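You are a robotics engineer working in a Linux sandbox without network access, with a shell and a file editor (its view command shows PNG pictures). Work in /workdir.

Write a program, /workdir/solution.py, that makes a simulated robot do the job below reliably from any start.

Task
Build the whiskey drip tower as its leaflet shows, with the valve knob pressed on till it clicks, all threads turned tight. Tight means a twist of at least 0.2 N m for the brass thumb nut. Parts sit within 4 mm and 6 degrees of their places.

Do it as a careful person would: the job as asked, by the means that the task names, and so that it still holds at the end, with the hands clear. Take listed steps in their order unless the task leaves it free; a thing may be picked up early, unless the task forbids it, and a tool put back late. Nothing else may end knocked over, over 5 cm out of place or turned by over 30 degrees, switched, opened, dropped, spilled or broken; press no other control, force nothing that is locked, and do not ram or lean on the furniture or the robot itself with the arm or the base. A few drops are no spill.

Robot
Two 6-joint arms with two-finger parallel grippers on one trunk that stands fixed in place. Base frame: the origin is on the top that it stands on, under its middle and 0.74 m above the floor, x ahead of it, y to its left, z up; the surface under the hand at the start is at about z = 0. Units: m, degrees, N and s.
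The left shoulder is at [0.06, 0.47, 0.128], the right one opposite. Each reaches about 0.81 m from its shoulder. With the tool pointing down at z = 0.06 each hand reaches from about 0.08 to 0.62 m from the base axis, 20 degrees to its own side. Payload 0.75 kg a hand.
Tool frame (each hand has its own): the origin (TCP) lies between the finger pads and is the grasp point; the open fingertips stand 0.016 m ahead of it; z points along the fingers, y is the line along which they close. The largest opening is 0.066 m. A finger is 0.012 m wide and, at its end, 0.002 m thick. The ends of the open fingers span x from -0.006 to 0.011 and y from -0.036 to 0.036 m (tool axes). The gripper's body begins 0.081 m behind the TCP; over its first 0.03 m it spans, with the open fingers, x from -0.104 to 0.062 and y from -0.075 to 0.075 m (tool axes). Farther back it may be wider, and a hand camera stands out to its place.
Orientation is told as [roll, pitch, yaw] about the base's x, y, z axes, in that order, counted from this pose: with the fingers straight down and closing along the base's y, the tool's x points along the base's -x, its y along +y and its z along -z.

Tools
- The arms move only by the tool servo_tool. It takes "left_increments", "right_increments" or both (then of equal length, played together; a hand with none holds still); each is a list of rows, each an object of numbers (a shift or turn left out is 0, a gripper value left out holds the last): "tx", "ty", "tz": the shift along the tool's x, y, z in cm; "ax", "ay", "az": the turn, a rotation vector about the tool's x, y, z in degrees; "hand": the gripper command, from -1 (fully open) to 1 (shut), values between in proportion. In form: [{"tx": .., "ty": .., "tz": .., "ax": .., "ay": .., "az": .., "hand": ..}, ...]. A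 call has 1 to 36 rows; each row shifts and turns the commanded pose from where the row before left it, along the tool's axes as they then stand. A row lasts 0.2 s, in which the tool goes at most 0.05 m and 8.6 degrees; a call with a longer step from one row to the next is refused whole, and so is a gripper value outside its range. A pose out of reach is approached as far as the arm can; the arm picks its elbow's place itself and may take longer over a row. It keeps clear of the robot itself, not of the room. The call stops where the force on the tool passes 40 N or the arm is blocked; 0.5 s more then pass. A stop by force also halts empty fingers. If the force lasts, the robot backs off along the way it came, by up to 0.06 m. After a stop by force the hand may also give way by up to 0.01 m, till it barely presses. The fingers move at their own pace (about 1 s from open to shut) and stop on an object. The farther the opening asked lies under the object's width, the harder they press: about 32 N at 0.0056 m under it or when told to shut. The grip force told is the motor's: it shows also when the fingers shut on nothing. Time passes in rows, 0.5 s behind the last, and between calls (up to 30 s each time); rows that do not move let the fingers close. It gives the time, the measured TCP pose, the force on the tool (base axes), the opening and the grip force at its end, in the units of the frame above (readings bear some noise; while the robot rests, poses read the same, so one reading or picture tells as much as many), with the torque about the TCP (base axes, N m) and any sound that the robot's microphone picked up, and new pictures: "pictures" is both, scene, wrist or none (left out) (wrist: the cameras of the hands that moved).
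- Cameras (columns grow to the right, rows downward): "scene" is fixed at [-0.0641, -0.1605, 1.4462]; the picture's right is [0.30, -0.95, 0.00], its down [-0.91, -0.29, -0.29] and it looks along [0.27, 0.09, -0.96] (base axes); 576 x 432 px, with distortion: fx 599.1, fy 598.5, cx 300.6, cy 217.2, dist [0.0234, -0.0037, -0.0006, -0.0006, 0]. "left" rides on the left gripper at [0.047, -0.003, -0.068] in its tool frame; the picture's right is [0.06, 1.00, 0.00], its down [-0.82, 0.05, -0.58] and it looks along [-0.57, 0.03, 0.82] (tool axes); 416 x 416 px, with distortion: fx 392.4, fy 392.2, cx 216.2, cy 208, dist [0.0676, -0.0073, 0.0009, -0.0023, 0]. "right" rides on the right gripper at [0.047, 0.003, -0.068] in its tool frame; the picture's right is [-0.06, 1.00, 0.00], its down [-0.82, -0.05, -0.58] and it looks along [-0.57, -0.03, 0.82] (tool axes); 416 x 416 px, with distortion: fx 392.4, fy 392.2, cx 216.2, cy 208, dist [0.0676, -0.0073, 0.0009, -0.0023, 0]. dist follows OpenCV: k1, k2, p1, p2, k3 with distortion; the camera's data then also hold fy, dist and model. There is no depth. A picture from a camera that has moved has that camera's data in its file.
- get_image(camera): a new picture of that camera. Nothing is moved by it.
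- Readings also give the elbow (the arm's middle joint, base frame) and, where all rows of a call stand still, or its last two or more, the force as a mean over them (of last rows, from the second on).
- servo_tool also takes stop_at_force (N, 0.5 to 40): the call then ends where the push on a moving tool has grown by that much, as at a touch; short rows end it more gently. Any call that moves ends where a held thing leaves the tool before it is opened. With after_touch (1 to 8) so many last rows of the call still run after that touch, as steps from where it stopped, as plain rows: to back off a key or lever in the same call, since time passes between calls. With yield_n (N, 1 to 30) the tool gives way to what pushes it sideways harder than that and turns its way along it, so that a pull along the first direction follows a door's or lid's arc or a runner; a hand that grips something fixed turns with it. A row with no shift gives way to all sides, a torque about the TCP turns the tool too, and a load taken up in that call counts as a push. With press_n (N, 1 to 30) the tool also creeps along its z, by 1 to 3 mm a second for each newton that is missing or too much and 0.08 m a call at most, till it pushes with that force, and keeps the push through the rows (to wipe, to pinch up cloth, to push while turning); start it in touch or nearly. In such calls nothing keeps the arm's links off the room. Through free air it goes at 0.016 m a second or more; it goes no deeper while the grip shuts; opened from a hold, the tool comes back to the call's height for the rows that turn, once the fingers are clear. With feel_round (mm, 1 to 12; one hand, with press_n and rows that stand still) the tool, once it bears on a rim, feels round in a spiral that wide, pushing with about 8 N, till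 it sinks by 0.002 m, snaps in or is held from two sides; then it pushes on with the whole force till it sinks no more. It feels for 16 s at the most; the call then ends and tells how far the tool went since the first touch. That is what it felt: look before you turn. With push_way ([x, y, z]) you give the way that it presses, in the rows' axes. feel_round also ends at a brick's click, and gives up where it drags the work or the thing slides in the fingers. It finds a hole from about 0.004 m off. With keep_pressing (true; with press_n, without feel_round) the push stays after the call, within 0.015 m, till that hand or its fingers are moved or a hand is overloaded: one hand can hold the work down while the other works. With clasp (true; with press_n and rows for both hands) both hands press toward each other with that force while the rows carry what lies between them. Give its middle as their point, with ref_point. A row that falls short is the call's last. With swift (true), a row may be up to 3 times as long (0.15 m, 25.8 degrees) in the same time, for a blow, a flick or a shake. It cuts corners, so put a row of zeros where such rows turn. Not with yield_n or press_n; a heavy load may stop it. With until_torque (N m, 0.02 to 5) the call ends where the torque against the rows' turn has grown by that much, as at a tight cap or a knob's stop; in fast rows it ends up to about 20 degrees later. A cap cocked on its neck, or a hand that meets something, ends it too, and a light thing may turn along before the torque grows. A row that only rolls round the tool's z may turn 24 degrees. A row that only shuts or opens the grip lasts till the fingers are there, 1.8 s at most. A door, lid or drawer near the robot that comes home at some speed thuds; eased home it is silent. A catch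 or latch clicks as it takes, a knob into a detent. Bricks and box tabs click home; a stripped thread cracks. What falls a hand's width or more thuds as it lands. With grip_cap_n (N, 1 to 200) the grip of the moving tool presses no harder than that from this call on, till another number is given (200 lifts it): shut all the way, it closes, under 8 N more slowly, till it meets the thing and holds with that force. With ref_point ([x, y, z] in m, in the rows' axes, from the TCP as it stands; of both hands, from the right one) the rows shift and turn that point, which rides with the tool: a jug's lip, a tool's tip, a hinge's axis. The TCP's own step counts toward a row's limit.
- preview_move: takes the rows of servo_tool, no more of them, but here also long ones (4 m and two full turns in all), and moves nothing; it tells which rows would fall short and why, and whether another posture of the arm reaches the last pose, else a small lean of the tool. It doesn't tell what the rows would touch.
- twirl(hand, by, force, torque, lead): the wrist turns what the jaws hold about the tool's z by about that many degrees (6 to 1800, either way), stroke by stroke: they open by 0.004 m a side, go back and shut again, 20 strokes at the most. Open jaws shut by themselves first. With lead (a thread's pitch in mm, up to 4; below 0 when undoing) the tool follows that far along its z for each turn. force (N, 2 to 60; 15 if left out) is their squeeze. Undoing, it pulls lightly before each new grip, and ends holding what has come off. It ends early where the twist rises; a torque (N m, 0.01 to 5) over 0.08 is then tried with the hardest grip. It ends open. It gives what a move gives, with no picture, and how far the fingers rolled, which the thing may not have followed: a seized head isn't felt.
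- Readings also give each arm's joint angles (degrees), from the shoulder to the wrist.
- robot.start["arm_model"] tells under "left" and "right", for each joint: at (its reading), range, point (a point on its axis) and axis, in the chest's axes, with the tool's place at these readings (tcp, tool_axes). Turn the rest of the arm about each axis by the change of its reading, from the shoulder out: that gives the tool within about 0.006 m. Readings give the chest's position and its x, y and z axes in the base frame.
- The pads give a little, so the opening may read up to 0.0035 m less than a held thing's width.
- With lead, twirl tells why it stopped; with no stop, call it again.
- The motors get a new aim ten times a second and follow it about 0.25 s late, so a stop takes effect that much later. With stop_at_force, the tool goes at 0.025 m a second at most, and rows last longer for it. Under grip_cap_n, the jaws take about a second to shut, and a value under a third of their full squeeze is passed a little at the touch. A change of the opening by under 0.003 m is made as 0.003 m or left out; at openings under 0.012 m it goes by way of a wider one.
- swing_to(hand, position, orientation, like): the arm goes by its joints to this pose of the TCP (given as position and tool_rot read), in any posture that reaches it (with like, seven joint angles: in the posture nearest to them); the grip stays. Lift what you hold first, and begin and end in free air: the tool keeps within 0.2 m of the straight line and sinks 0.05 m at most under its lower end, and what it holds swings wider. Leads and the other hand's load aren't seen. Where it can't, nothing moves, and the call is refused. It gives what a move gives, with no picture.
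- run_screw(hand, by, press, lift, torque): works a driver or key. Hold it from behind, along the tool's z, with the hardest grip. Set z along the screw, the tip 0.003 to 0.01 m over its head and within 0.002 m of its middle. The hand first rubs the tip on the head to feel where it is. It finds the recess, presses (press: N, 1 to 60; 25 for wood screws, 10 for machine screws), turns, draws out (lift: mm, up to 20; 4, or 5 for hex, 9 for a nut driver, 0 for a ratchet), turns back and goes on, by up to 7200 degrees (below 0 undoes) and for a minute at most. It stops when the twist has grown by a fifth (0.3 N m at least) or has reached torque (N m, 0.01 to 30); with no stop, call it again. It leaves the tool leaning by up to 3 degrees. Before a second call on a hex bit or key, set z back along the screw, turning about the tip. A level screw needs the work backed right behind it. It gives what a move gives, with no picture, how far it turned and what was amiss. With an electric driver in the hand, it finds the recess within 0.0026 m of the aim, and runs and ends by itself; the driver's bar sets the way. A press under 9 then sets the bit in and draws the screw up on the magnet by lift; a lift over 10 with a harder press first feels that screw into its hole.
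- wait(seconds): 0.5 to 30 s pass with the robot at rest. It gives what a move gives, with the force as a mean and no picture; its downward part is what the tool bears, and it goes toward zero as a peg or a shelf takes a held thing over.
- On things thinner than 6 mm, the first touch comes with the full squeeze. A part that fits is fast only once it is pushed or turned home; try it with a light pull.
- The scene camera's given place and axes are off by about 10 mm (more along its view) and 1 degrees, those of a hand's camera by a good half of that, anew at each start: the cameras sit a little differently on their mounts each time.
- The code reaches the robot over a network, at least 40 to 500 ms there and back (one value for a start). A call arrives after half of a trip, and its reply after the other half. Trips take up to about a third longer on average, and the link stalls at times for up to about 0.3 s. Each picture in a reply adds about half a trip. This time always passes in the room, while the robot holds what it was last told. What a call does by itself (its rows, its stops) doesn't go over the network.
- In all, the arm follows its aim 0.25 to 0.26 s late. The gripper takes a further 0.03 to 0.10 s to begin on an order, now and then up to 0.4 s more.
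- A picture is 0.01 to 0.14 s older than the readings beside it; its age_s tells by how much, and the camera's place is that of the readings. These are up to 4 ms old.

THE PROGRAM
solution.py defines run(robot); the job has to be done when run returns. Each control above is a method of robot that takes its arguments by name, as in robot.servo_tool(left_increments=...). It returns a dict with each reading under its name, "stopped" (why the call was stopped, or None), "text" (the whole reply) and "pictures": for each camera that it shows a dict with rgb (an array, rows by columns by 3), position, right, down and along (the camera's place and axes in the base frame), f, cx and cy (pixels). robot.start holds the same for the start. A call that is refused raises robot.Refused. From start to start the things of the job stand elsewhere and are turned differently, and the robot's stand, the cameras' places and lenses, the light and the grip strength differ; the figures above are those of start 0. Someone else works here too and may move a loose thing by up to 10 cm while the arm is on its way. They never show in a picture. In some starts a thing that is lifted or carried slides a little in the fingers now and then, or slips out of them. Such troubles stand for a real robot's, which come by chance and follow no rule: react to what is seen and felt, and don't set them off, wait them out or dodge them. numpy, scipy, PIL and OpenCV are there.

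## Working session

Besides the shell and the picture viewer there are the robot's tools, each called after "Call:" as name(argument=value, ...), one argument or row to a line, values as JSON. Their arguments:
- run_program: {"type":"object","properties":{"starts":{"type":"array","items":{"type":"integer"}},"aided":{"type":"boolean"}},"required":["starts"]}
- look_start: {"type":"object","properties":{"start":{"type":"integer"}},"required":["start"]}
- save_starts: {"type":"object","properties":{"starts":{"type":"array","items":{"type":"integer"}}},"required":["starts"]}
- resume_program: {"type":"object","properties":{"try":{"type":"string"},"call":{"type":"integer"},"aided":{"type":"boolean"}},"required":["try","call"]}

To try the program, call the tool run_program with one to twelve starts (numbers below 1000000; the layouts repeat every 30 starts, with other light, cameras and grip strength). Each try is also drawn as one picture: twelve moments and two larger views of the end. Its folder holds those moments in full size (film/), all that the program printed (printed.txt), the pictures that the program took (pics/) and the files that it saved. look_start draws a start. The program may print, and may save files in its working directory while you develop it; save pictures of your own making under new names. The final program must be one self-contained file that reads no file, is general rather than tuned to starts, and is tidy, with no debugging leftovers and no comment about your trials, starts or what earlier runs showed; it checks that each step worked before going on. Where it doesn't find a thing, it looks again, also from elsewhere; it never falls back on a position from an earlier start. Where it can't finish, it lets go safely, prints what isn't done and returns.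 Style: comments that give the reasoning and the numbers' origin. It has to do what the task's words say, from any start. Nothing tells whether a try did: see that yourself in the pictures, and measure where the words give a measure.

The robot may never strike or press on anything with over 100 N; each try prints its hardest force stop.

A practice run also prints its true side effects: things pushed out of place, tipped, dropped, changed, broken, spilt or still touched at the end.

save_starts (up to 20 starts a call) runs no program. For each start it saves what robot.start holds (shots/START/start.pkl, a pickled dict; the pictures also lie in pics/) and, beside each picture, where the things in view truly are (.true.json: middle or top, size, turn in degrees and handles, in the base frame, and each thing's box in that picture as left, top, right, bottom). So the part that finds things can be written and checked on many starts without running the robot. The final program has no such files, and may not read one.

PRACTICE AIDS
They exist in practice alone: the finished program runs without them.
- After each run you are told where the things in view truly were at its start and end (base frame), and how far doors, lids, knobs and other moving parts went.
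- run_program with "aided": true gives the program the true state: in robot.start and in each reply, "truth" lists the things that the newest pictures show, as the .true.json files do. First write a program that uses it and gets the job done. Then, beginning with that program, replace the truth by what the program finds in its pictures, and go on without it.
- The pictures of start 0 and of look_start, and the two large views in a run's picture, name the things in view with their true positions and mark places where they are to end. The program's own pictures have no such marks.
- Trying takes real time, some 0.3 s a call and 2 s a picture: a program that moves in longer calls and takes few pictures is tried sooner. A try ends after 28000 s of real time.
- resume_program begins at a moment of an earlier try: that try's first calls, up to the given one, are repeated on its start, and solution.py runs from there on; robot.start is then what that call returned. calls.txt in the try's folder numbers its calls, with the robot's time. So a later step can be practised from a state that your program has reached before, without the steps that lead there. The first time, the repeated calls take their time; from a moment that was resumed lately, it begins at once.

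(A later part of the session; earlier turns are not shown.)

```bash
cd /workdir && cat src/g_shape.py src/h_parts.py src/i_fit.py
```

```text
# ---------------------------------------------------------------- the shapes of the parts

class Shape:
    """A part's form in its own axes (origin in the middle of its underside), given in millimetres.

    `turned` lists (x, y, outline) of round pieces; an outline is a closed loop of (radius, height) that
    runs outward along the underside, up the outside and back. `plate` is (low corner, high corner) of a
    flat piece, and `bores` lists (x, y, radius) of the holes through it. `shade` gives the least and the
    greatest (brightness, redness) that it shows, in log colours counted from those of the table.
    """

    GRAIN = 0.25 * MM

    def __init__(self, name, shade, outline=None, turned=(), plate=None, bores=(), glassy=False):
        self.name, self.shade, self.glassy = name, np.array(shade), glassy
        self.turned = [(np.array([x, y, 0]) * MM, np.array(loop, float) * MM)
                       for x, y, loop in ([(0, 0, outline)] if outline else turned)]
        self.plate = None if plate is None else np.array(plate, float) * MM
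        self.bores = np.array(bores, float).reshape(-1, 3) * MM
        self.round = plate is None
        self.height = max([loop[:, 1].max() for _, loop in self.turned] + ([] if self.round else [self.plate[1, 2]]))
        self.radius = self.turned[0][1][:, 0].max() if self.round else length(self.plate[1, :2])
        self.middle = np.array([0, 0, self.height / 2])
        self.sections = []
        for _, loop in self.turned:
            section = np.zeros((loop.max(0) / self.GRAIN + 3).astype(int)[::-1], np.uint8)
            self.sections.append(cv2.fillPoly(section, [np.round(loop / self.GRAIN).astype(np.int32)], 1) > 0)
        self.creases = self.find_creases()

    def find_creases(self):
        """Points, directions and outward normals along all sharp edges."""
        found = []

        def circle(centre, radius, height, outward):
            angle = np.linspace(0, 2 * math.pi, int(np.clip(radius / (0.5 * MM), 14, 48)), endpoint=False)
            ray = np.c_[np.cos(angle), np.sin(angle), 0 * angle]
            found.append((centre + radius * ray + height * UP, np.cross(UP, ray), outward[0] * ray + outward[1] * UP))

        for centre, loop in self.turned:
            ways = unit(np.roll(loop, -1, 0) - loop)
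            for (radius, height), way in zip(loop, unit(ways + np.roll(ways, 1, 0))):
                if radius > 0:
                    circle(centre, radius, height, (way[1], -way[0]))
        if not self.round:
            for level, side in zip(self.plate[:, 2], (-0.7, 0.7)):
                for x, y, radius in self.bores:
                    circle(np.array([x, y, 0]), radius, level, (-0.7, side))
                corners = np.array([(self.plate[i, 0], self.plate[j, 1], level)
                                    for i, j in ((0, 0), (1, 0), (1, 1), (0, 1))])
                for start, end in zip(corners, np.roll(corners, -1, 0)):
                    way = np.tile(unit(end - start), (24, 1))
                    found.append((np.linspace(start, end, 26)[1:-1], way, 0.7 * np.cross(way, UP) + side * UP))
        return [np.vstack(column) for column in zip(*found)]

    def bands(self):
        """(centre, radius, bottom, top) of stacked cylinders that enclose the round pieces."""
        bands = []
        for centre, loop in self.turned:
            for start, end in zip(loop, np.roll(loop, -1, 0)):
                if end[1] > start[1]:
                    marks = np.linspace(start, end, 2 + int(abs(end[0] - start[0]) / (6 * MM)))
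                    bands += [(centre, max(a[0], b[0]), a[1], b[1]) for a, b in zip(marks, marks[1:])]
        return bands

    def solids(self, pose):
        return [drum(pose @ frame(centre), *size) for centre, *size in self.bands] + (
            [] if self.round else [block(pose, *self.plate)])

    def skin(self):
        """Points all over the outside, about a centimetre apart."""
        if not self.round:
            x, y = np.meshgrid(*(np.linspace(low, high, 12) for low, high in self.plate.T[:2]))
            return np.c_[x.ravel(), y.ravel(), np.full(x.size, self.plate[:, 2].mean())]
        return np.array([(radius * math.cos(angle), radius * math.sin(angle), height)
                         for _, radius, bottom, top in self.bands
                         for height in np.linspace(bottom, top, 2 + int((top - bottom) / 0.016))
                         for angle in np.linspace(0, 2 * math.pi, 4 + int(radius / 0.004), endpoint=False)])

    def balls(self, pose):
        return np.c_[carry(pose, self.skin), np.full(len(self.skin), 2 * MM)]

    def contains(self, points):
        inside = np.zeros(points.shape[:-1], bool)
        for (centre, _), section in zip(self.turned, self.sections):
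            radius = np.hypot(points[..., 0] - centre[0], points[..., 1] - centre[1])
            inside |= section[np.clip(np.round(points[..., 2] / self.GRAIN), -1, section.shape[0] - 1).astype(int),
                              np.minimum(np.round(radius / self.GRAIN), section.shape[1] - 1).astype(int)]
        if not self.round:
            solid = ((points > self.plate[0]) & (points < self.plate[1])).all(-1)
            for x, y, radius in self.bores:
                solid &= np.hypot(points[..., 0] - x, points[..., 1] - y) > radius
            inside |= solid
        return inside

    def edges(self, eye):
        """Points and directions of the creases and outlines seen from `eye`, and which are seen directly."""
        found = [self.creases]
        for centre, loop in self.turned:
            to_eye = eye - centre
            for start, end in zip(loop, np.roll(loop, -1, 0)):
                run = end - start
                if run[1] < 2.5 * MM:
                    continue
                # A wall's outline lies where its normal is square to the line of sight.
                cosine = (start[0] + run[0] / run[1] * (to_eye[2] - start[1])) / (length(to_eye[:2]) + 1e-9)
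                if abs(cosine) > 0.98:
                    continue
                count = int(np.clip(length(run) / (3.5 * MM), 2, 70))
                along = start + (np.arange(count)[:, None] + 0.5) / count * run
                for angle in math.atan2(to_eye[1], to_eye[0]) + np.array([-1, 1]) * math.acos(cosine):
                    ray = np.array([math.cos(angle), math.sin(angle), 0])
                    way = np.tile(unit(run[0] * ray + run[1] * UP), (count, 1))
                    found.append((centre + along[:, :1] * ray + along[:, 1:] * UP, way, np.tile(ray, (count, 1))))
        points, ways, outward = (np.vstack(column) for column in zip(*found))
        steps = np.arange(0.5, min(2 * self.radius + self.height, 0.09) / MM, 1.8)[:, None, None] * MM
        direct = ~self.contains(points + 0.6 * MM * outward + steps * unit(eye - points)).any(0)
        shown = direct | self.glassy
        return points[shown], ways[shown], direct[shown]


class Part:
    def __init__(self, shape, pose):
        self.shape, self.pose = shape, pose
        self.fitted = False     # whether it is in its place in the tower
        self.astray = False     # whether it has left the place where it was last known

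    @property
    def middle(self):
        return carry(self.pose, self.shape.middle)


def tube(bore, outer, height, bevel):
    return [(bore + bevel, 0), (outer, 0), (outer, height), (bore + bevel, height), (bore, height - bevel), (bore, bevel)]


# Forms and shades are as measured in close pictures of the parts.
PALE, RED, BLACK = ((-0.5, -2), (2, -0.08)), ((-1.2, 0.22), (0.1, 2)), ((-3, -1), (-0.3, 0.15))
WOODEN, WALNUT = ((-0.55, -0.2), (0.35, 0.25)), ((-0.8, -0.35), (-0.12, 0.08))
BRASS, STEEL = ((-0.8, -0.2), (1, 2)), ((-0.5, -0.6), (0.4, 0.05))
ROD_PLACES = [(0, 55), (-55, -40), (55, -40)]
FOOT = Shape("tower foot", PALE, plate=((-90, -75, 0), (90, 85, 18)),
             turned=[(0, 0, [(29.5, 18), (33, 18), (33, 24), (29.5, 24)])]
             + [(x, y, [(0, 18), (4, 18), (4, 247), (2.8, 250), (0, 250)]) for x, y in ROD_PLACES])
DECK = Shape("walnut tower deck", WALNUT, plate=((-68, -54, 0), (68, 69, 8)),
             bores=[(0, 0, 24.6)] + [(x, y, 5) for x, y in ROD_PLACES])
FLASK = Shape("catch flask", PALE, [(0, 0), (28, 0), (28, 34), (14.8, 54), (14.8, 68), (12.2, 68), (12.2, 53.5),
                                    (25.4, 33.5), (25.4, 3), (0, 3)], glassy=True)
JAR = Shape("clear spice jar", PALE, [(2, 0), (5, 0), (23.7, 13), (23.7, 22), (29, 22), (29, 70), (26, 70), (26, 26),
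                                      (2.8, 26)], glassy=True)
TANK = Shape("amber whiskey tank", RED, [(2, 0), (5, 0), (23.7, 13), (23.7, 22), (29, 22), (29, 82), (26.3, 82),
                                         (26, 26), (4, 26)], glassy=True)
FILTER = Shape("stem filter", PALE, [(0, 0), (24.7, 0), (24.7, 4), (6, 4), (6, 76.5), (4.6, 78), (0, 78)])
BASKET = Shape("spice basket", RED, [(7, 0), (24.7, 0), (24.7, 56), (21.4, 56), (21.4, 4), (7, 4)])
SPREADER = Shape("drip spreader", PALE, [(6.5, 0), (27, 0), (27, 4), (12, 4), (12, 16), (6.5, 16)])
VALVE = Shape("valve rod", STEEL, [(0, 0), (3, 0), (3, 9), (6, 9), (6, 80), (5, 81), (3.5, 81), (3.5, 90), (2.7, 91),
                                   (0, 91)])
LID = Shape("tank lid", WOODEN, [(6.6, 0), (25.3, 0), (25.3, 7), (29, 7), (29, 19), (6.6, 19)])
SHORT = Shape("short copper spacer", RED, tube(4.5, 8, 88, 0.8))
LONG = Shape("long black spacer", BLACK, tube(4.5, 8, 108, 0.8))
NUT = Shape("brass thumb nut", BRASS, [(4.6, 0), (7.5, 0), (7.5, 5.2), (12.8, 5.2), (12.8, 15), (4.6, 15)])
KNOB = Shape("black valve knob", BLACK, [(4, 0), (11, 0), (11, 14), (9, 17), (0, 17), (0, 10), (4, 10)])
STAND = Shape("ring stand", WOODEN, [(24.5, 0), (29.5, 0), (29.5, 23), (24.5, 23)])
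HELD_VALVE = Shape("valve rod in its holder", STEEL, [(0, 0), (9, 0), (9, 13), (6, 13), (6, 83), (5, 84), (3.5, 84),
                                                      (3.5, 93), (2.7, 94), (0, 94)])
HOLDER = Shape("valve rod's holder", WOODEN, [(3.5, 0), (9, 0), (9, 13), (3.5, 13)])
TRAY = Shape("tray", WOODEN, plate=((-150, -150, 0), (150, 150, 8)))
KIT = [STAND] * 2 + [DECK] * 2 + [SHORT, LONG, NUT] * 3 + [
    FLASK, JAR, FILTER, BASKET, SPREADER, TANK, HELD_VALVE, LID, KNOB]


# ---------------------------------------------------------------- fitting shapes to pictures

class Guess:
    """A shape about where it is thought to be, for `fit` to improve.

    It may be off by `shift` along `axes` and by `twist` about them (one number or three each). `hiding` are
    solids that may stand before it, and `focus` (a point and a radius) picks out the piece that matters.
    """

    def __init__(self, shape, pose, shift, twist, axes=np.eye(3), hiding=(), focus=None):
        self.shape, self.pose, self.hiding, self.focus = shape, pose, hiding, focus
        self.pivot = shape.middle if focus is None else carry(inverse(pose), focus[0])
        self.firmness = linalg.block_diag(*(axes / np.square(size) @ axes.T for size in (shift, twist)))
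        self.score = 0.0    # from 0 to 1, how much of its edges was found

    def profiles(self, view, reach):
        """For each edge point in a view: the contrast across it out to `reach` pixels, how it moves with the pose,
        and its weight."""
        points, ways, direct = self.shape.edges(carry(inverse(self.pose), view.eye))
        points, ways = carry(self.pose, points), ways @ self.pose[:3, :3].T
        pixels = view.project(points)
        keep = view.shows(points)
        if self.focus:
            keep &= length(points - self.focus[0]) < self.focus[1]
        if self.hiding and keep.any():
            sight = np.arange(2, 130, 4)[:, None, None] * MM * unit(view.eye - points[keep])
            keep[keep] = (distances(points[keep] + sight, self.hiding) > 0).all(0)
        points, ways, direct, pixels = points[keep], ways[keep], direct[keep], pixels[keep]
        if len(points) < 6:
            return None
        along = unit(view.project(points + MM * ways) - pixels)
        across = along[:, ::-1] * (1, -1)
        slope = ((view.project(points + 1e-4 * np.eye(3)[:, None]) - pixels) * across).sum(-1).T / 1e-4
        slope = np.c_[slope, np.cross(points - carry(self.pose, self.pivot), slope)]
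        grid = pixels[:, None] + across[:, None] * np.arange(-reach - 0.5, reach + 1, 0.5)[:, None]
        strip = sum(sample(view.soft, grid + step * along[:, None]) for step in (-1.5, 0, 1.5)) / 3
        return length(strip[:, 2:] - strip[:, :-2]), slope, np.where(direct, 1.0, 0.4)


def best_shifts(contrast, slope, weight, firmness, firsts):
    """Tries whole grids of shifts, three numbers at a time, so that a fit does not settle on the nearest wrong edge."""
    peaks = np.where(contrast >= ndimage.maximum_filter1d(contrast, 5, axis=1), contrast, 0) ** 2
    merit = np.log(0.08 + ndimage.gaussian_filter1d(peaks / (peaks + 4 * EDGE_FLOOR ** 2), 2.4, axis=1)).astype(np.float32)
    merit[:, [0, -1]] = merit.mean(1, keepdims=True)
    grid = np.array(list(itertools.product(np.linspace(-2.4, 2.4, 11), repeat=3)))
    grid = grid[length(grid) < 2.7]
    step = np.zeros(len(firmness))
    for first in firsts:
        own = slice(first, first + 3)
        tries = grid @ np.linalg.cholesky(np.linalg.inv(firmness[own, own])).T
        rows = np.flatnonzero(slope[:, own].any(1))
        step[own] = 0
        if len(rows) and abs(tries).max() > 0.5 * MM:
            columns = np.round(2 * (slope[rows] @ step + tries @ slope[rows, own].T)).astype(int) + merit.shape[1] // 2
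            gain = merit[rows, np.clip(columns, 0, merit.shape[1] - 1)] @ weight[rows]
            step[own] = tries[np.argmax(gain - length(grid) ** 2)]
    return step


def fit(guesses, views, blur=(0, 2.0, 1.2, 0.8), slack=None):
    """Moves shapes until their edges lie on those in the pictures.

    The edges are blurred by each of `blur` in turn (pixels; 0 stands for a search over the whole range).
    `slack` tells for each view how far its camera may be off; what all shapes in a view are off by is then
    put down to the camera, so that their places relative to each other come out right.
    """
    views = [copy.copy(view.prepared()) for view in views]
    slack = np.full(len(views), 1e-5) if slack is None else np.maximum(slack, 1e-5)
    firmness = linalg.block_diag(*(guess.firmness for guess in guesses), np.diag(np.repeat(slack, 3) ** -2.0))
    moved, first_view = np.zeros(len(firmness)), 6 * len(guesses)
    for width in blur:
        reach = int(2.5 * width + 2) if width else 24
        found = []
        for (i, guess), (j, view) in itertools.product(enumerate(guesses), enumerate(views)):
            profiles = guess.profiles(view, reach)
            if profiles:
                contrast, own, weight = profiles
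                slope = np.zeros((len(own), len(moved)))
                slope[:, 6 * i:6 * i + 6] = own
                slope[:, first_view + 3 * j:first_view + 3 * j + 3] = -own[:, :3]
                found.append((contrast, slope, weight, np.full(len(own), i)))
        if not found:
            return guesses
        contrast, slope, weight, owner = (np.concatenate(column) for column in zip(*found))
        offsets = np.arange(-reach, reach + 0.1, 0.5)
        # Each point shares one vote among the edges near it; a flat strip casts next to none.
        votes = contrast ** 2 / ((contrast ** 2).sum(1, keepdims=True) + 2 * EDGE_FLOOR ** 2 * reach ** 0.5)
        step = np.zeros(len(moved))
        if not width:
            step = best_shifts(contrast, slope, weight, firmness,
                               [*range(first_view, len(moved), 3), *range(0, first_view, 6)] * 2)
        for _ in range(6 if width else 0):
            miss = offsets - (slope @ step)[:, None]
            share = votes * np.exp(-0.5 * (miss / width) ** 2)
            trust = weight / (share.sum(1) + 0.1) / (4 * width ** 2)
            step += 1.5 * np.linalg.solve((slope.T * (trust * share.sum(1))) @ slope + firmness,
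                                          slope.T @ (trust * (share * miss).sum(1)) - firmness @ (moved + step))
        moved += step
        for guess, own in zip(guesses, step[:first_view].reshape(-1, 6)):
            pivot = carry(guess.pose, guess.pivot)
            guess.pose = frame(pivot) @ nudge(own) @ frame(-pivot) @ guess.pose
        for view, shift in zip(views, step[first_view:].reshape(-1, 3)):
            view.pose = frame(shift) @ view.pose
    on_edge = np.where(abs(offsets - (slope @ step)[:, None]) <= 1, contrast, 0).max(1)
    sharp = weight * np.clip(on_edge / EDGE_FLOOR - 0.5, 0, 1) * (on_edge / (contrast.max(1) + 1e-6)) ** 2
    for i, guess in enumerate(guesses):
        guess.score = float(sharp[owner == i].sum() / (weight[owner == i].sum() + 10))
    fit.views = views #D
    return guesses
```

```bash
cd /workdir && cat src/j_find.py src/k_survey.py
```

```text
# ---------------------------------------------------------------- finding parts

TILE = 0.03
TILE_SHIFTS = np.array([(x, y, 0) for x in range(-5, 5) for y in range(-5, 5)]) * TILE / 10
TRAY_TOP, DECK_REST = 0.008, 0.02
BENCH_LOW, BENCH_HIGH = np.array([-0.01, -0.56]), np.array([0.74, 0.59])


@functools.cache
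def outlines(shape, count=72):
    """A fixed number of edge points and directions, as seen from 0, 10, ... 180 degrees off the shape's axis."""
    found = []
    for angle in np.arange(19) * 10 * DEG * shape.round:
        points, ways, direct = shape.edges(shape.middle + 0.3 * turn(1, angle + 0.01)[:, 2])
        chosen = np.flatnonzero(direct)[np.linspace(0, direct.sum() - 1, count).astype(int)]
        found.append((points[chosen] - shape.middle, ways[chosen]))
    return np.array(found)


@functools.cache
def rests(shape, tilts):
    """Rotations in which a shape may lie, so close that its rim is within 4 mm of one; and its middle's height."""
    if not shape.round:
        rotations = np.tile(turn(2, np.arange(0, 360, 4) * DEG), (2, 1, 1))
        return rotations, np.repeat([DECK_REST - TRAY_TOP / 2, 0], 90) + shape.middle[2]
    arm = math.hypot(shape.radius / 2, shape.height / 2)
    rotations = np.concatenate([turn(2, np.linspace(0, 2 * math.pi, 1 + int(arm * math.sin(tilt * DEG) / 0.0013),
                                                    endpoint=False)) @ turn(1, tilt * DEG) for tilt in tilts])
    return rotations, -((shape.skin - shape.middle) @ rotations[:, 2].T).min(0)


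def views_of(views, point, count):
    """The views that show most of the room around a point, from ways as unlike as can be."""
    around = point + 0.025 * np.vstack([np.eye(3), -np.eye(3), np.zeros(3)])
    worth = np.array([view.clear_at(view.project(around)).mean() / length(view.eye - point) for view in views])
    ways = unit(np.array([view.eye for view in views]) - point)
    chosen, apart = [], np.full(len(views), 0.6)
    while len(chosen) < count and (worth * apart).max() > 0.1:
        chosen.append(np.argmax(worth * apart))
        apart = np.minimum(apart, length(ways - ways[chosen[-1]]))
    return [views[i] for i in chosen]


def tile_scores(shape, tilts, centre, views):
    """How well each way of lying, at each spot of a tile, matches the edges in the views."""
    rotations, heights = rests(shape, tilts)
    middles = centre + heights[:, None] * UP
    total, seen = 0, 60
    for view in views:
        sight = (unit(view.eye - middles)[:, None] @ rotations)[:, 0]
        facing = rotations @ turn(2, np.arctan2(sight[:, 1], sight[:, 0]) * shape.round)
        edges = outlines(shape)[np.round(np.arccos(np.clip(sight[:, 2], -1, 1)) / (10 * DEG)).astype(int)]
        points, ways = np.moveaxis(edges @ np.swapaxes(facing, 1, 2)[:, None], 1, 0)
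        pixels = view.project(points + middles[:, None])
        along = view.project(points + middles[:, None] + MM * ways) - pixels
        kind = np.round(np.arctan2(along[..., 1], along[..., 0]) * 8 / math.pi).astype(int) % 8
        maps, clear = view.edge_maps, view.clear_at(pixels)
        column, row = np.moveaxis(np.round(pixels / 2).astype(int) + MAP_RIM, -1, 0)
        spots = np.where(clear, (kind * maps.shape[1] + row) * maps.shape[2] + column, 0)
        shifts = np.round((view.project(middles[0] + TILE_SHIFTS) - view.project(middles[0])) / 2).astype(int)
        total = total + maps.take(spots[..., None] + shifts @ (1, maps.shape[2]), mode="clip").sum(1, np.int16)
        seen = seen + clear.sum(1)
    return total / (100.0 * seen[:, None])


def right_shade(shape, pose, views):
    """Whether what lies at a pose has the shape's brightness and redness."""
    inner = carry(pose, shape.middle + 0.7 * (shape.skin - shape.middle))
    colours = []
    for view in views:
        pixels = view.project(inner)
        pixels = pixels[view.clear_at(pixels)]
        if len(pixels):
            colours.append(sample(view.soft, pixels[None])[0] - view.wood)
    if not colours:
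        return False
    red, green, blue = np.vstack(colours).T
    shade = np.array([np.median(red + green + blue) / 3, np.median(red - blue)])
    return bool(((shade > shape.shade[0]) & (shade < shape.shade[1])).all())


def overlap(first, second):
    """Whether two things (with a shape and a pose) could not both be where they are said to be."""
    return any((distances(carry(a.pose, a.shape.middle + 0.7 * (a.shape.skin - a.shape.middle)),
                          b.shape.solids(b.pose)) < 0).mean() > 0.15 for a, b in ((first, second), (second, first)))


def sightings(shape, tilts, tiles, views, known, count):
    """Fitted guesses at the places that look most like a shape; `tiles` are (centre, views)."""
    rotations, heights = rests(shape, tilts)
    matches = []
    for centre, near in tiles:
        # A deck is slow to try in all its turns, so only where the dark wood is.
        if shape.round or right_shade(shape, frame(centre + 0.01 * UP), near):
            scores = tile_scores(shape, tilts, centre, near)
            rest, shift = np.unravel_index(scores.argmax(), scores.shape)
            middle = centre + TILE_SHIFTS[shift] + heights[rest] * UP
            matches.append((scores.max(), frame(middle, rotations[rest]) @ frame(-shape.middle), near))
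    guesses = []
    for score, pose, near in sorted(matches, key=lambda match: -match[0])[:60]:
        guess = Guess(shape, pose, 4 * MM, 8 * DEG if shape.round else (1 * DEG, 1 * DEG, 3 * DEG))
        middle = carry(pose, shape.middle)
        if len(guesses) == count or score < 0.2:
            break
        if (all(length(middle - carry(other.pose, shape.middle)) > 0.015 for other in guesses)
                and right_shade(shape, pose, near) and not any(overlap(guess, part) for part in known)):
            guesses += fit([guess], views_of(views, middle, 6), (3, 1.5, 0.8))
            guess.score = (guess.score + score) / 2
    return guesses


def settled(shape, pose):
    """A part that is the same from both ends is taken as top up, and one that is all but upright as upright."""
    if shape in (SHORT, LONG, NUT) and pose[2, 2] < 0:
        pose = pose @ frame(2 * shape.middle, turn(0, math.pi))
    if tilt_of(pose) < 2.5 * DEG + 0.6 * MM / max(shape.radius, shape.height / 2):
        middle = carry(pose, shape.middle)
        pose = frame(middle, upright_to(pose[:3, 2]).T) @ frame(-middle) @ pose
    return pose


def find_parts(shapes, views, room, low=BENCH_LOW, high=BENCH_HIGH):
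    """Looks for the shapes on a piece of the table: upright first, then leaning, lying or overturned."""
    centres = np.array([(x, y, TRAY_TOP / 2) for x in np.arange(low[0], high[0], TILE)
                        for y in np.arange(low[1], high[1], TILE)])
    centres = centres[distances(centres + 0.01 * UP, room.fixed[1:]) > 0]
    known = [part for part in room.parts if part.shape is not TRAY and all(part is not arm.load for arm in room.arms)]
    for part in known:
        if not part.shape.round and part.pose[2, 3] < 2 * DECK_REST:
            local = carry(inverse(part.pose), centres)[:, :2]
            over = ((local > part.shape.plate[0, :2]) & (local < part.shape.plate[1, :2])).all(1)
            centres[over, 2] = part.pose[2, 3] + part.shape.plate[1, 2]
    tiles = [(centre, views_of(views, centre + 0.025 * UP, 5)) for centre in centres]
    tiles = [tile for tile in tiles if len(tile[1]) > 1]
    missing, found, guesses = list(shapes), [], []
    # A fair match is taken only once no other way of lying has given a good one.
    for tilts, enough in (((0, 13), 0.5), ((26, 40, 55, 68, 90), 0.5), ((180,), 0.39)):
        guesses += [guess for shape in dict.fromkeys(missing) if shape.round or not tilts[0]
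                    for guess in sightings(shape, tilts, tiles, views, known + found, missing.count(shape) + 3)]
        for guess in sorted(guesses, key=lambda guess: -guess.score):
            if (guess.shape in missing and guess.score > enough
                    and not any(overlap(guess, part) for part in known + found)):
                missing.remove(guess.shape)
                found.append(Part(guess.shape, settled(guess.shape, guess.pose)))
                say('   found', guess.shape.name, guess.pose[:3, 3] / MM, 'tilt %.0f score %.2f' % (tilt_of(guess.pose) / DEG, guess.score)) #D
    return found


def find_foot(views, slab):
    """The foot's pose, from the slab's outline; of its four turns only one has the rods in their places."""
    half, pitch = 0.2, 1.5 * MM
    hits, looks = np.sum([granite_in(view, slab, half, pitch) for view in views], 0)
    granite = cv2.morphologyEx((hits > 0.5 * looks).astype(np.uint8), cv2.MORPH_CLOSE, np.ones((7, 7)))
    granite = cv2.morphologyEx(granite, cv2.MORPH_OPEN, cv2.getStructuringElement(cv2.MORPH_ELLIPSE, (31, 31)))
    outlines_found = cv2.findContours(granite, cv2.RETR_EXTERNAL, cv2.CHAIN_APPROX_NONE)[0]
    if not outlines_found:
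        raise Trouble("the foot's slab does not show")
    middle, _, angle = cv2.minAreaRect(max(outlines_found, key=cv2.contourArea))
    middle = np.r_[slab[:2] - half + pitch * np.array(middle), 0]
    turns = [fit([Guess(FOOT, frame(middle, turn(2, (angle + more) * DEG)) @ frame(-FOOT.plate.mean(0) * (1, 1, 0)),
                        (5 * MM, 5 * MM, 0.1 * MM), (0.05 * DEG, 0.05 * DEG, 3 * DEG))], views[::3], (5, 3, 1.5))[0]
             for more in (0, 90, 180, 270)]
    best = max(turns, key=lambda guess: guess.score)
    best = fit([Guess(FOOT, best.pose, (2 * MM, 2 * MM, 0.01 * MM), (0.01 * DEG, 0.01 * DEG, DEG))], views,
               (3, 1.5, 0.8))[0]
    if best.score < 0.55:
        raise Trouble("the foot does not look as it should")
    return Part(FOOT, best.pose)


def find_leaflet(views):
    """Obstacles for the leaflet, a pale A3 sheet that leans back by 30 degrees, its stand and the wall behind."""
    centre, half, pitch = np.array([0.55, 0.0]), 0.45, 3 * MM
    hits = looks = 0
    for view in views:
        top, seen = view.from_above(centre, 0, half, pitch)
        top = np.log(top.astype(np.float32) + 20) - view.wood
        hits, looks = hits + (seen & (top[..., 0] - top[..., 2] < -0.2) & (top.mean(-1) > 0.05)), looks + seen
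    pale = (hits / np.maximum(looks, 1)).astype(np.float32)
    # Its lower edge: pale for a strip behind it, not so before it and beside it.
    pattern = np.full((160, 16), -1.0, np.float32)
    pattern[10:150, 6:] = 1
    match = cv2.filter2D(pale, -1, pattern, anchor=(6, 80))[:, :int((0.66 - centre[0] + half) / pitch)]
    row, column = np.unravel_index(match.argmax(), match.shape)
    corner = frame((*(centre - half + pitch * np.array([column, row])), 0))
    return [block(corner @ frame(rotation=turn(1, 30 * DEG)), (-0.006, -0.218, -0.02), (0.06, 0.218, 0.305)),
            block(corner, (0.05, -0.218, 0), (0.3, 0.218, 0.08)), block(corner, (0.195, -1, -1), (1, 1, 2))]


def find_trays(views, parts):
    """The decks lie side by side at the far end of one tray; the valve rod stands at the far end of the other."""
    decks = [part.pose for part in parts if part.shape is DECK]
    poses = [frame((part.pose[0, 3] - 0.103, part.pose[1, 3], 0)) for part in parts if part.shape is HOLDER]
    if len(decks) == 2:
        poses.append(frame((decks[0][:3, 3] + decks[1][:3, 3]) / 2 * (1, 1, 0), decks[0][:3, :3]) @ frame((0, -0.057, 0)))
    return [Part(TRAY, fit([Guess(TRAY, pose, (6 * MM, 6 * MM, 0.01 * MM), (0.01 * DEG, 0.01 * DEG, 2 * DEG))],
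                           views, (0, 3, 1.5))[0].pose) for pose in poses]


# ---------------------------------------------------------------- getting to know the bench

ROD_TIP = 0.25
TALLEST_LOOSE = 0.125       # a long spacer on its tray, and a little more


class Bench:
    """The arms, what they know of the bench, and how they look at it."""

    def __init__(self, robot):
        self.link = Link(robot)
        self.arms = [Arm(self.link, name) for name in ("left", "right")]
        self.room = Room(self.arms)
        self.foot = None

    def other(self, arm):
        return self.arms[arm is self.arms[0]]

    def nearer_arm(self, point):
        return self.arms[int(point[1] < 0)]

    def park(self, arm):
        """High over the arm's own end of the table, out of the other one's way."""
        home = arm.joints_for(frame((0.33, -0.41 * arm.side, 0.33), leaning(math.pi, -10 * DEG)))
        if abs(arm.joints - home).max() > 4 * DEG:
            self.room.travel(arm, home)

    def rise(self, arm):
        """The hands start lower than the rods' tips, so they go straight up, leaning as far as the reach asks."""
        start = arm.tool
        outward = unit((start[:3, 3] - arm.shoulder) * (1, 1, 0))
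        for lean in range(0, 60, 8):
            goal = frame((*start[:2, 3], 0.32), nudge(np.r_[0, 0, 0, np.cross(outward, UP) * lean * DEG])[:3, :3]
                         @ start[:3, :3])
            path = arm.straight(goal)
            if arm.in_range(path, 8 * DEG).all() and arm.in_range(path[-1]):
                arm.follow(arm.paced(path, 0.02))
                return
        raise Trouble("the %s hand cannot rise" % arm.name)

    def look_at(self, arm, target, ranges, elevations, prefer=None, **options):
        """A picture of `target` from the handiest free posture; `prefer` adds a cost to (postures, ways of looking)."""
        postures, sights = self.room.viewpoints(arm, np.asarray(target, float), ranges, elevations, **options)
        cost = 0.25 * abs(postures - arm.joints).max(1) + 0.1 * abs(postures[:, 3])
        if prefer:
            cost += prefer(postures, sights)
        for best in np.argsort(cost)[:4]:
            try:
                self.room.travel(arm, postures[best])
            except NoWay:
                continue
            return arm.look()
        return None

    def overview(self, arm, spots):
        """Pictures from about 0.38 m up, as nearly straight down on each spot as the arm can get."""
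        views = [self.look_at(arm, (x, y, 0.1), (0.28, 0.33), (85, 72, 60, 48), without=self.room.parts,
                              prefer=lambda _, sights: 1.5 * sights[:, 2]) for x, y in spots]
        return [view for view in views if view]

    def find_slab(self):
        """The slab's middle, to a few centimetres, since the cameras are not calibrated yet."""
        centre, half, pitch = np.array([0.38, 0.0]), 0.45, 1.5 * MM
        hits = looks = 0
        for y in (0.04, 0.26):
            for arm in self.arms:
                for view in self.overview(arm, [(x, -y * arm.side) for x in (0.44, 0.26)]):
                    granite, seen = granite_in(view, centre, half, pitch)
                    hits, looks = hits + granite.astype(np.float32), looks + seen.astype(np.float32)
                self.park(arm)
            share = cv2.blur(hits / np.maximum(looks, 1), (100, 100))
            if share.max() > 0.5:
                rows, columns = np.nonzero(share > 0.9 * share.max())
                return np.r_[centre - half + pitch * np.array([columns.mean(), rows.mean()]), SLAB_TOP]
        raise Trouble("the foot is nowhere to be seen")

    def slab_views(self, arm, slab, count=7):
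        """Views with the joints as unlike as can be, and the slab off the middle, which tells range from scale."""
        postures = np.vstack([self.room.viewpoints(arm, slab + 0.06 * turn(2, angle)[:, 0], (0.32, 0.42), (50, 68))[0]
                              for angle in np.arange(4) * math.pi / 2])
        chosen = [postures[np.argmin(length(postures - arm.joints))]]
        while len(chosen) < count:
            apart = length((postures[:, None] - np.array(chosen)) * (2, 2, 2, 1, 1, 0.7)).min(1)
            chosen.append(postures[np.argmax(apart)])
        views = []
        for joints in sorted(chosen, key=lambda joints: joints[5]):
            try:
                self.room.travel(arm, joints)
            except NoWay:
                continue
            views.append(arm.look())
        return views

    def sweep(self, arm, shift=0.0):
        """Pictures of the arm's whole half of the table."""
        return self.overview(arm, [(x + shift, (shift - y) * arm.side) for row, y in enumerate((0.46, 0.33, 0.2, 0.06))
                                   for x in (0.14, 0.3, 0.45, 0.59)[::1 if row % 2 else -1]])

    def survey(self):
        """Calibrates both arms and finds the foot, the furniture and the parts."""
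        here, room = np.eye(4), self.room
        for arm in self.arms:
            self.rise(arm)
        room.unseen = [block(here, (0.1, -0.3, 0), (0.8, 0.3, ROD_TIP + 0.01))]
        for arm in self.arms:
            self.park(arm)
        slab = self.find_slab()
        room.unseen = [block(here, (0.0, -0.38, 0), (0.8, 0.38, TALLEST_LOOSE)),
                       block(here, (0.15, -0.6, 0), (0.8, 0.6, TALLEST_LOOSE)),
                       block(here, (0.55, -0.32, 0), (0.8, 0.28, ROD_TIP + 0.02)), drum(frame(slab), 0.12, 0, ROD_TIP)]
        views = []
        for arm in self.arms:
            views += self.sweep(arm) + self.slab_views(arm, slab)
            self.park(arm)
        for more in (10, 13, 0):
            near = [view for view in views if view.clear_at(view.project(slab))]
            used, left_over = calibrate(near, slab)
            say('calibrate', len(near), len(used), left_over / MM) #D
            if left_over < 0.25 * MM and all(sum(view.arm is arm for view in used) >= 5 for arm in self.arms):
                break
            if not more:
                raise Trouble("the cameras could not be calibrated")
            for arm in self.arms:
                views += self.slab_views(arm, slab, more)
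                self.park(arm)
        for view in views:
            if view not in used:
                view.place()
        for view in views: vdump(view) #D
        self.foot = find_foot(near, slab)
        self.foot.fitted = True
        room.parts.append(self.foot)
        leaflet = find_leaflet(views)
        room.fixed[1:2] = leaflet[::-1]
        self.take_in(find_parts(KIT, views, room))
        room.parts += find_trays(views, room.parts)
        room.unseen = []
        say('foot', self.foot.pose[:3, 3] / MM, yaw_of(self.foot.pose) / DEG, 'trays', [(p.pose[:2, 3] / MM, round(yaw_of(p.pose) / DEG)) for p in room.parts if p.shape is TRAY], 'parts', len(room.parts)) #D

    def take_in(self, parts):
        for part in parts:
            if part.shape is HELD_VALVE:
                self.room.parts += [Part(HOLDER, part.pose), Part(VALVE, part.pose @ frame((0, 0, 3 * MM)))]
            else:
                self.room.parts.append(part)

    def search(self, shape, around=None):
        """Looks for a part that was moved, dropped or overlooked: first around a point, then all over the table."""
        shapes = [shape]
        if shape is VALVE and all(part.shape is not HOLDER for part in self.room.parts):
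            shapes = [HELD_VALVE]
        free = [arm for arm in self.arms if not arm.load]
        found, views = [], []
        try:
            if around is not None:
                self.room.unseen = [drum(frame(around * (1, 1, 0)), 0.14, 0, shape.height + DECK_REST)]
                for arm in sorted(free, key=lambda arm: length(arm.shoulder - around)):
                    views += self.overview(arm, [around[:2] + 0.07 * turn(2, angle)[:2, 0]
                                                 for angle in np.arange(5) * 72 * DEG])
                    self.park(arm)
                    found = find_parts(shapes, views, self.room, around[:2] - 0.15, around[:2] + 0.16)
                    if found:
                        return self.take_in(found)
            self.room.unseen = [block(np.eye(4), (0.15, -0.6, 0), (0.8, 0.6, TALLEST_LOOSE))]
            for shift in (-0.03, 0.035):
                for arm in free:
                    views += self.sweep(arm, shift)
                    self.park(arm)
                found = find_parts(shapes, views, self.room)
                if found:
                    return self.take_in(found)
        finally:
            self.room.unseen = []
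        raise Trouble("the %s is nowhere to be seen" % shape.name)
```

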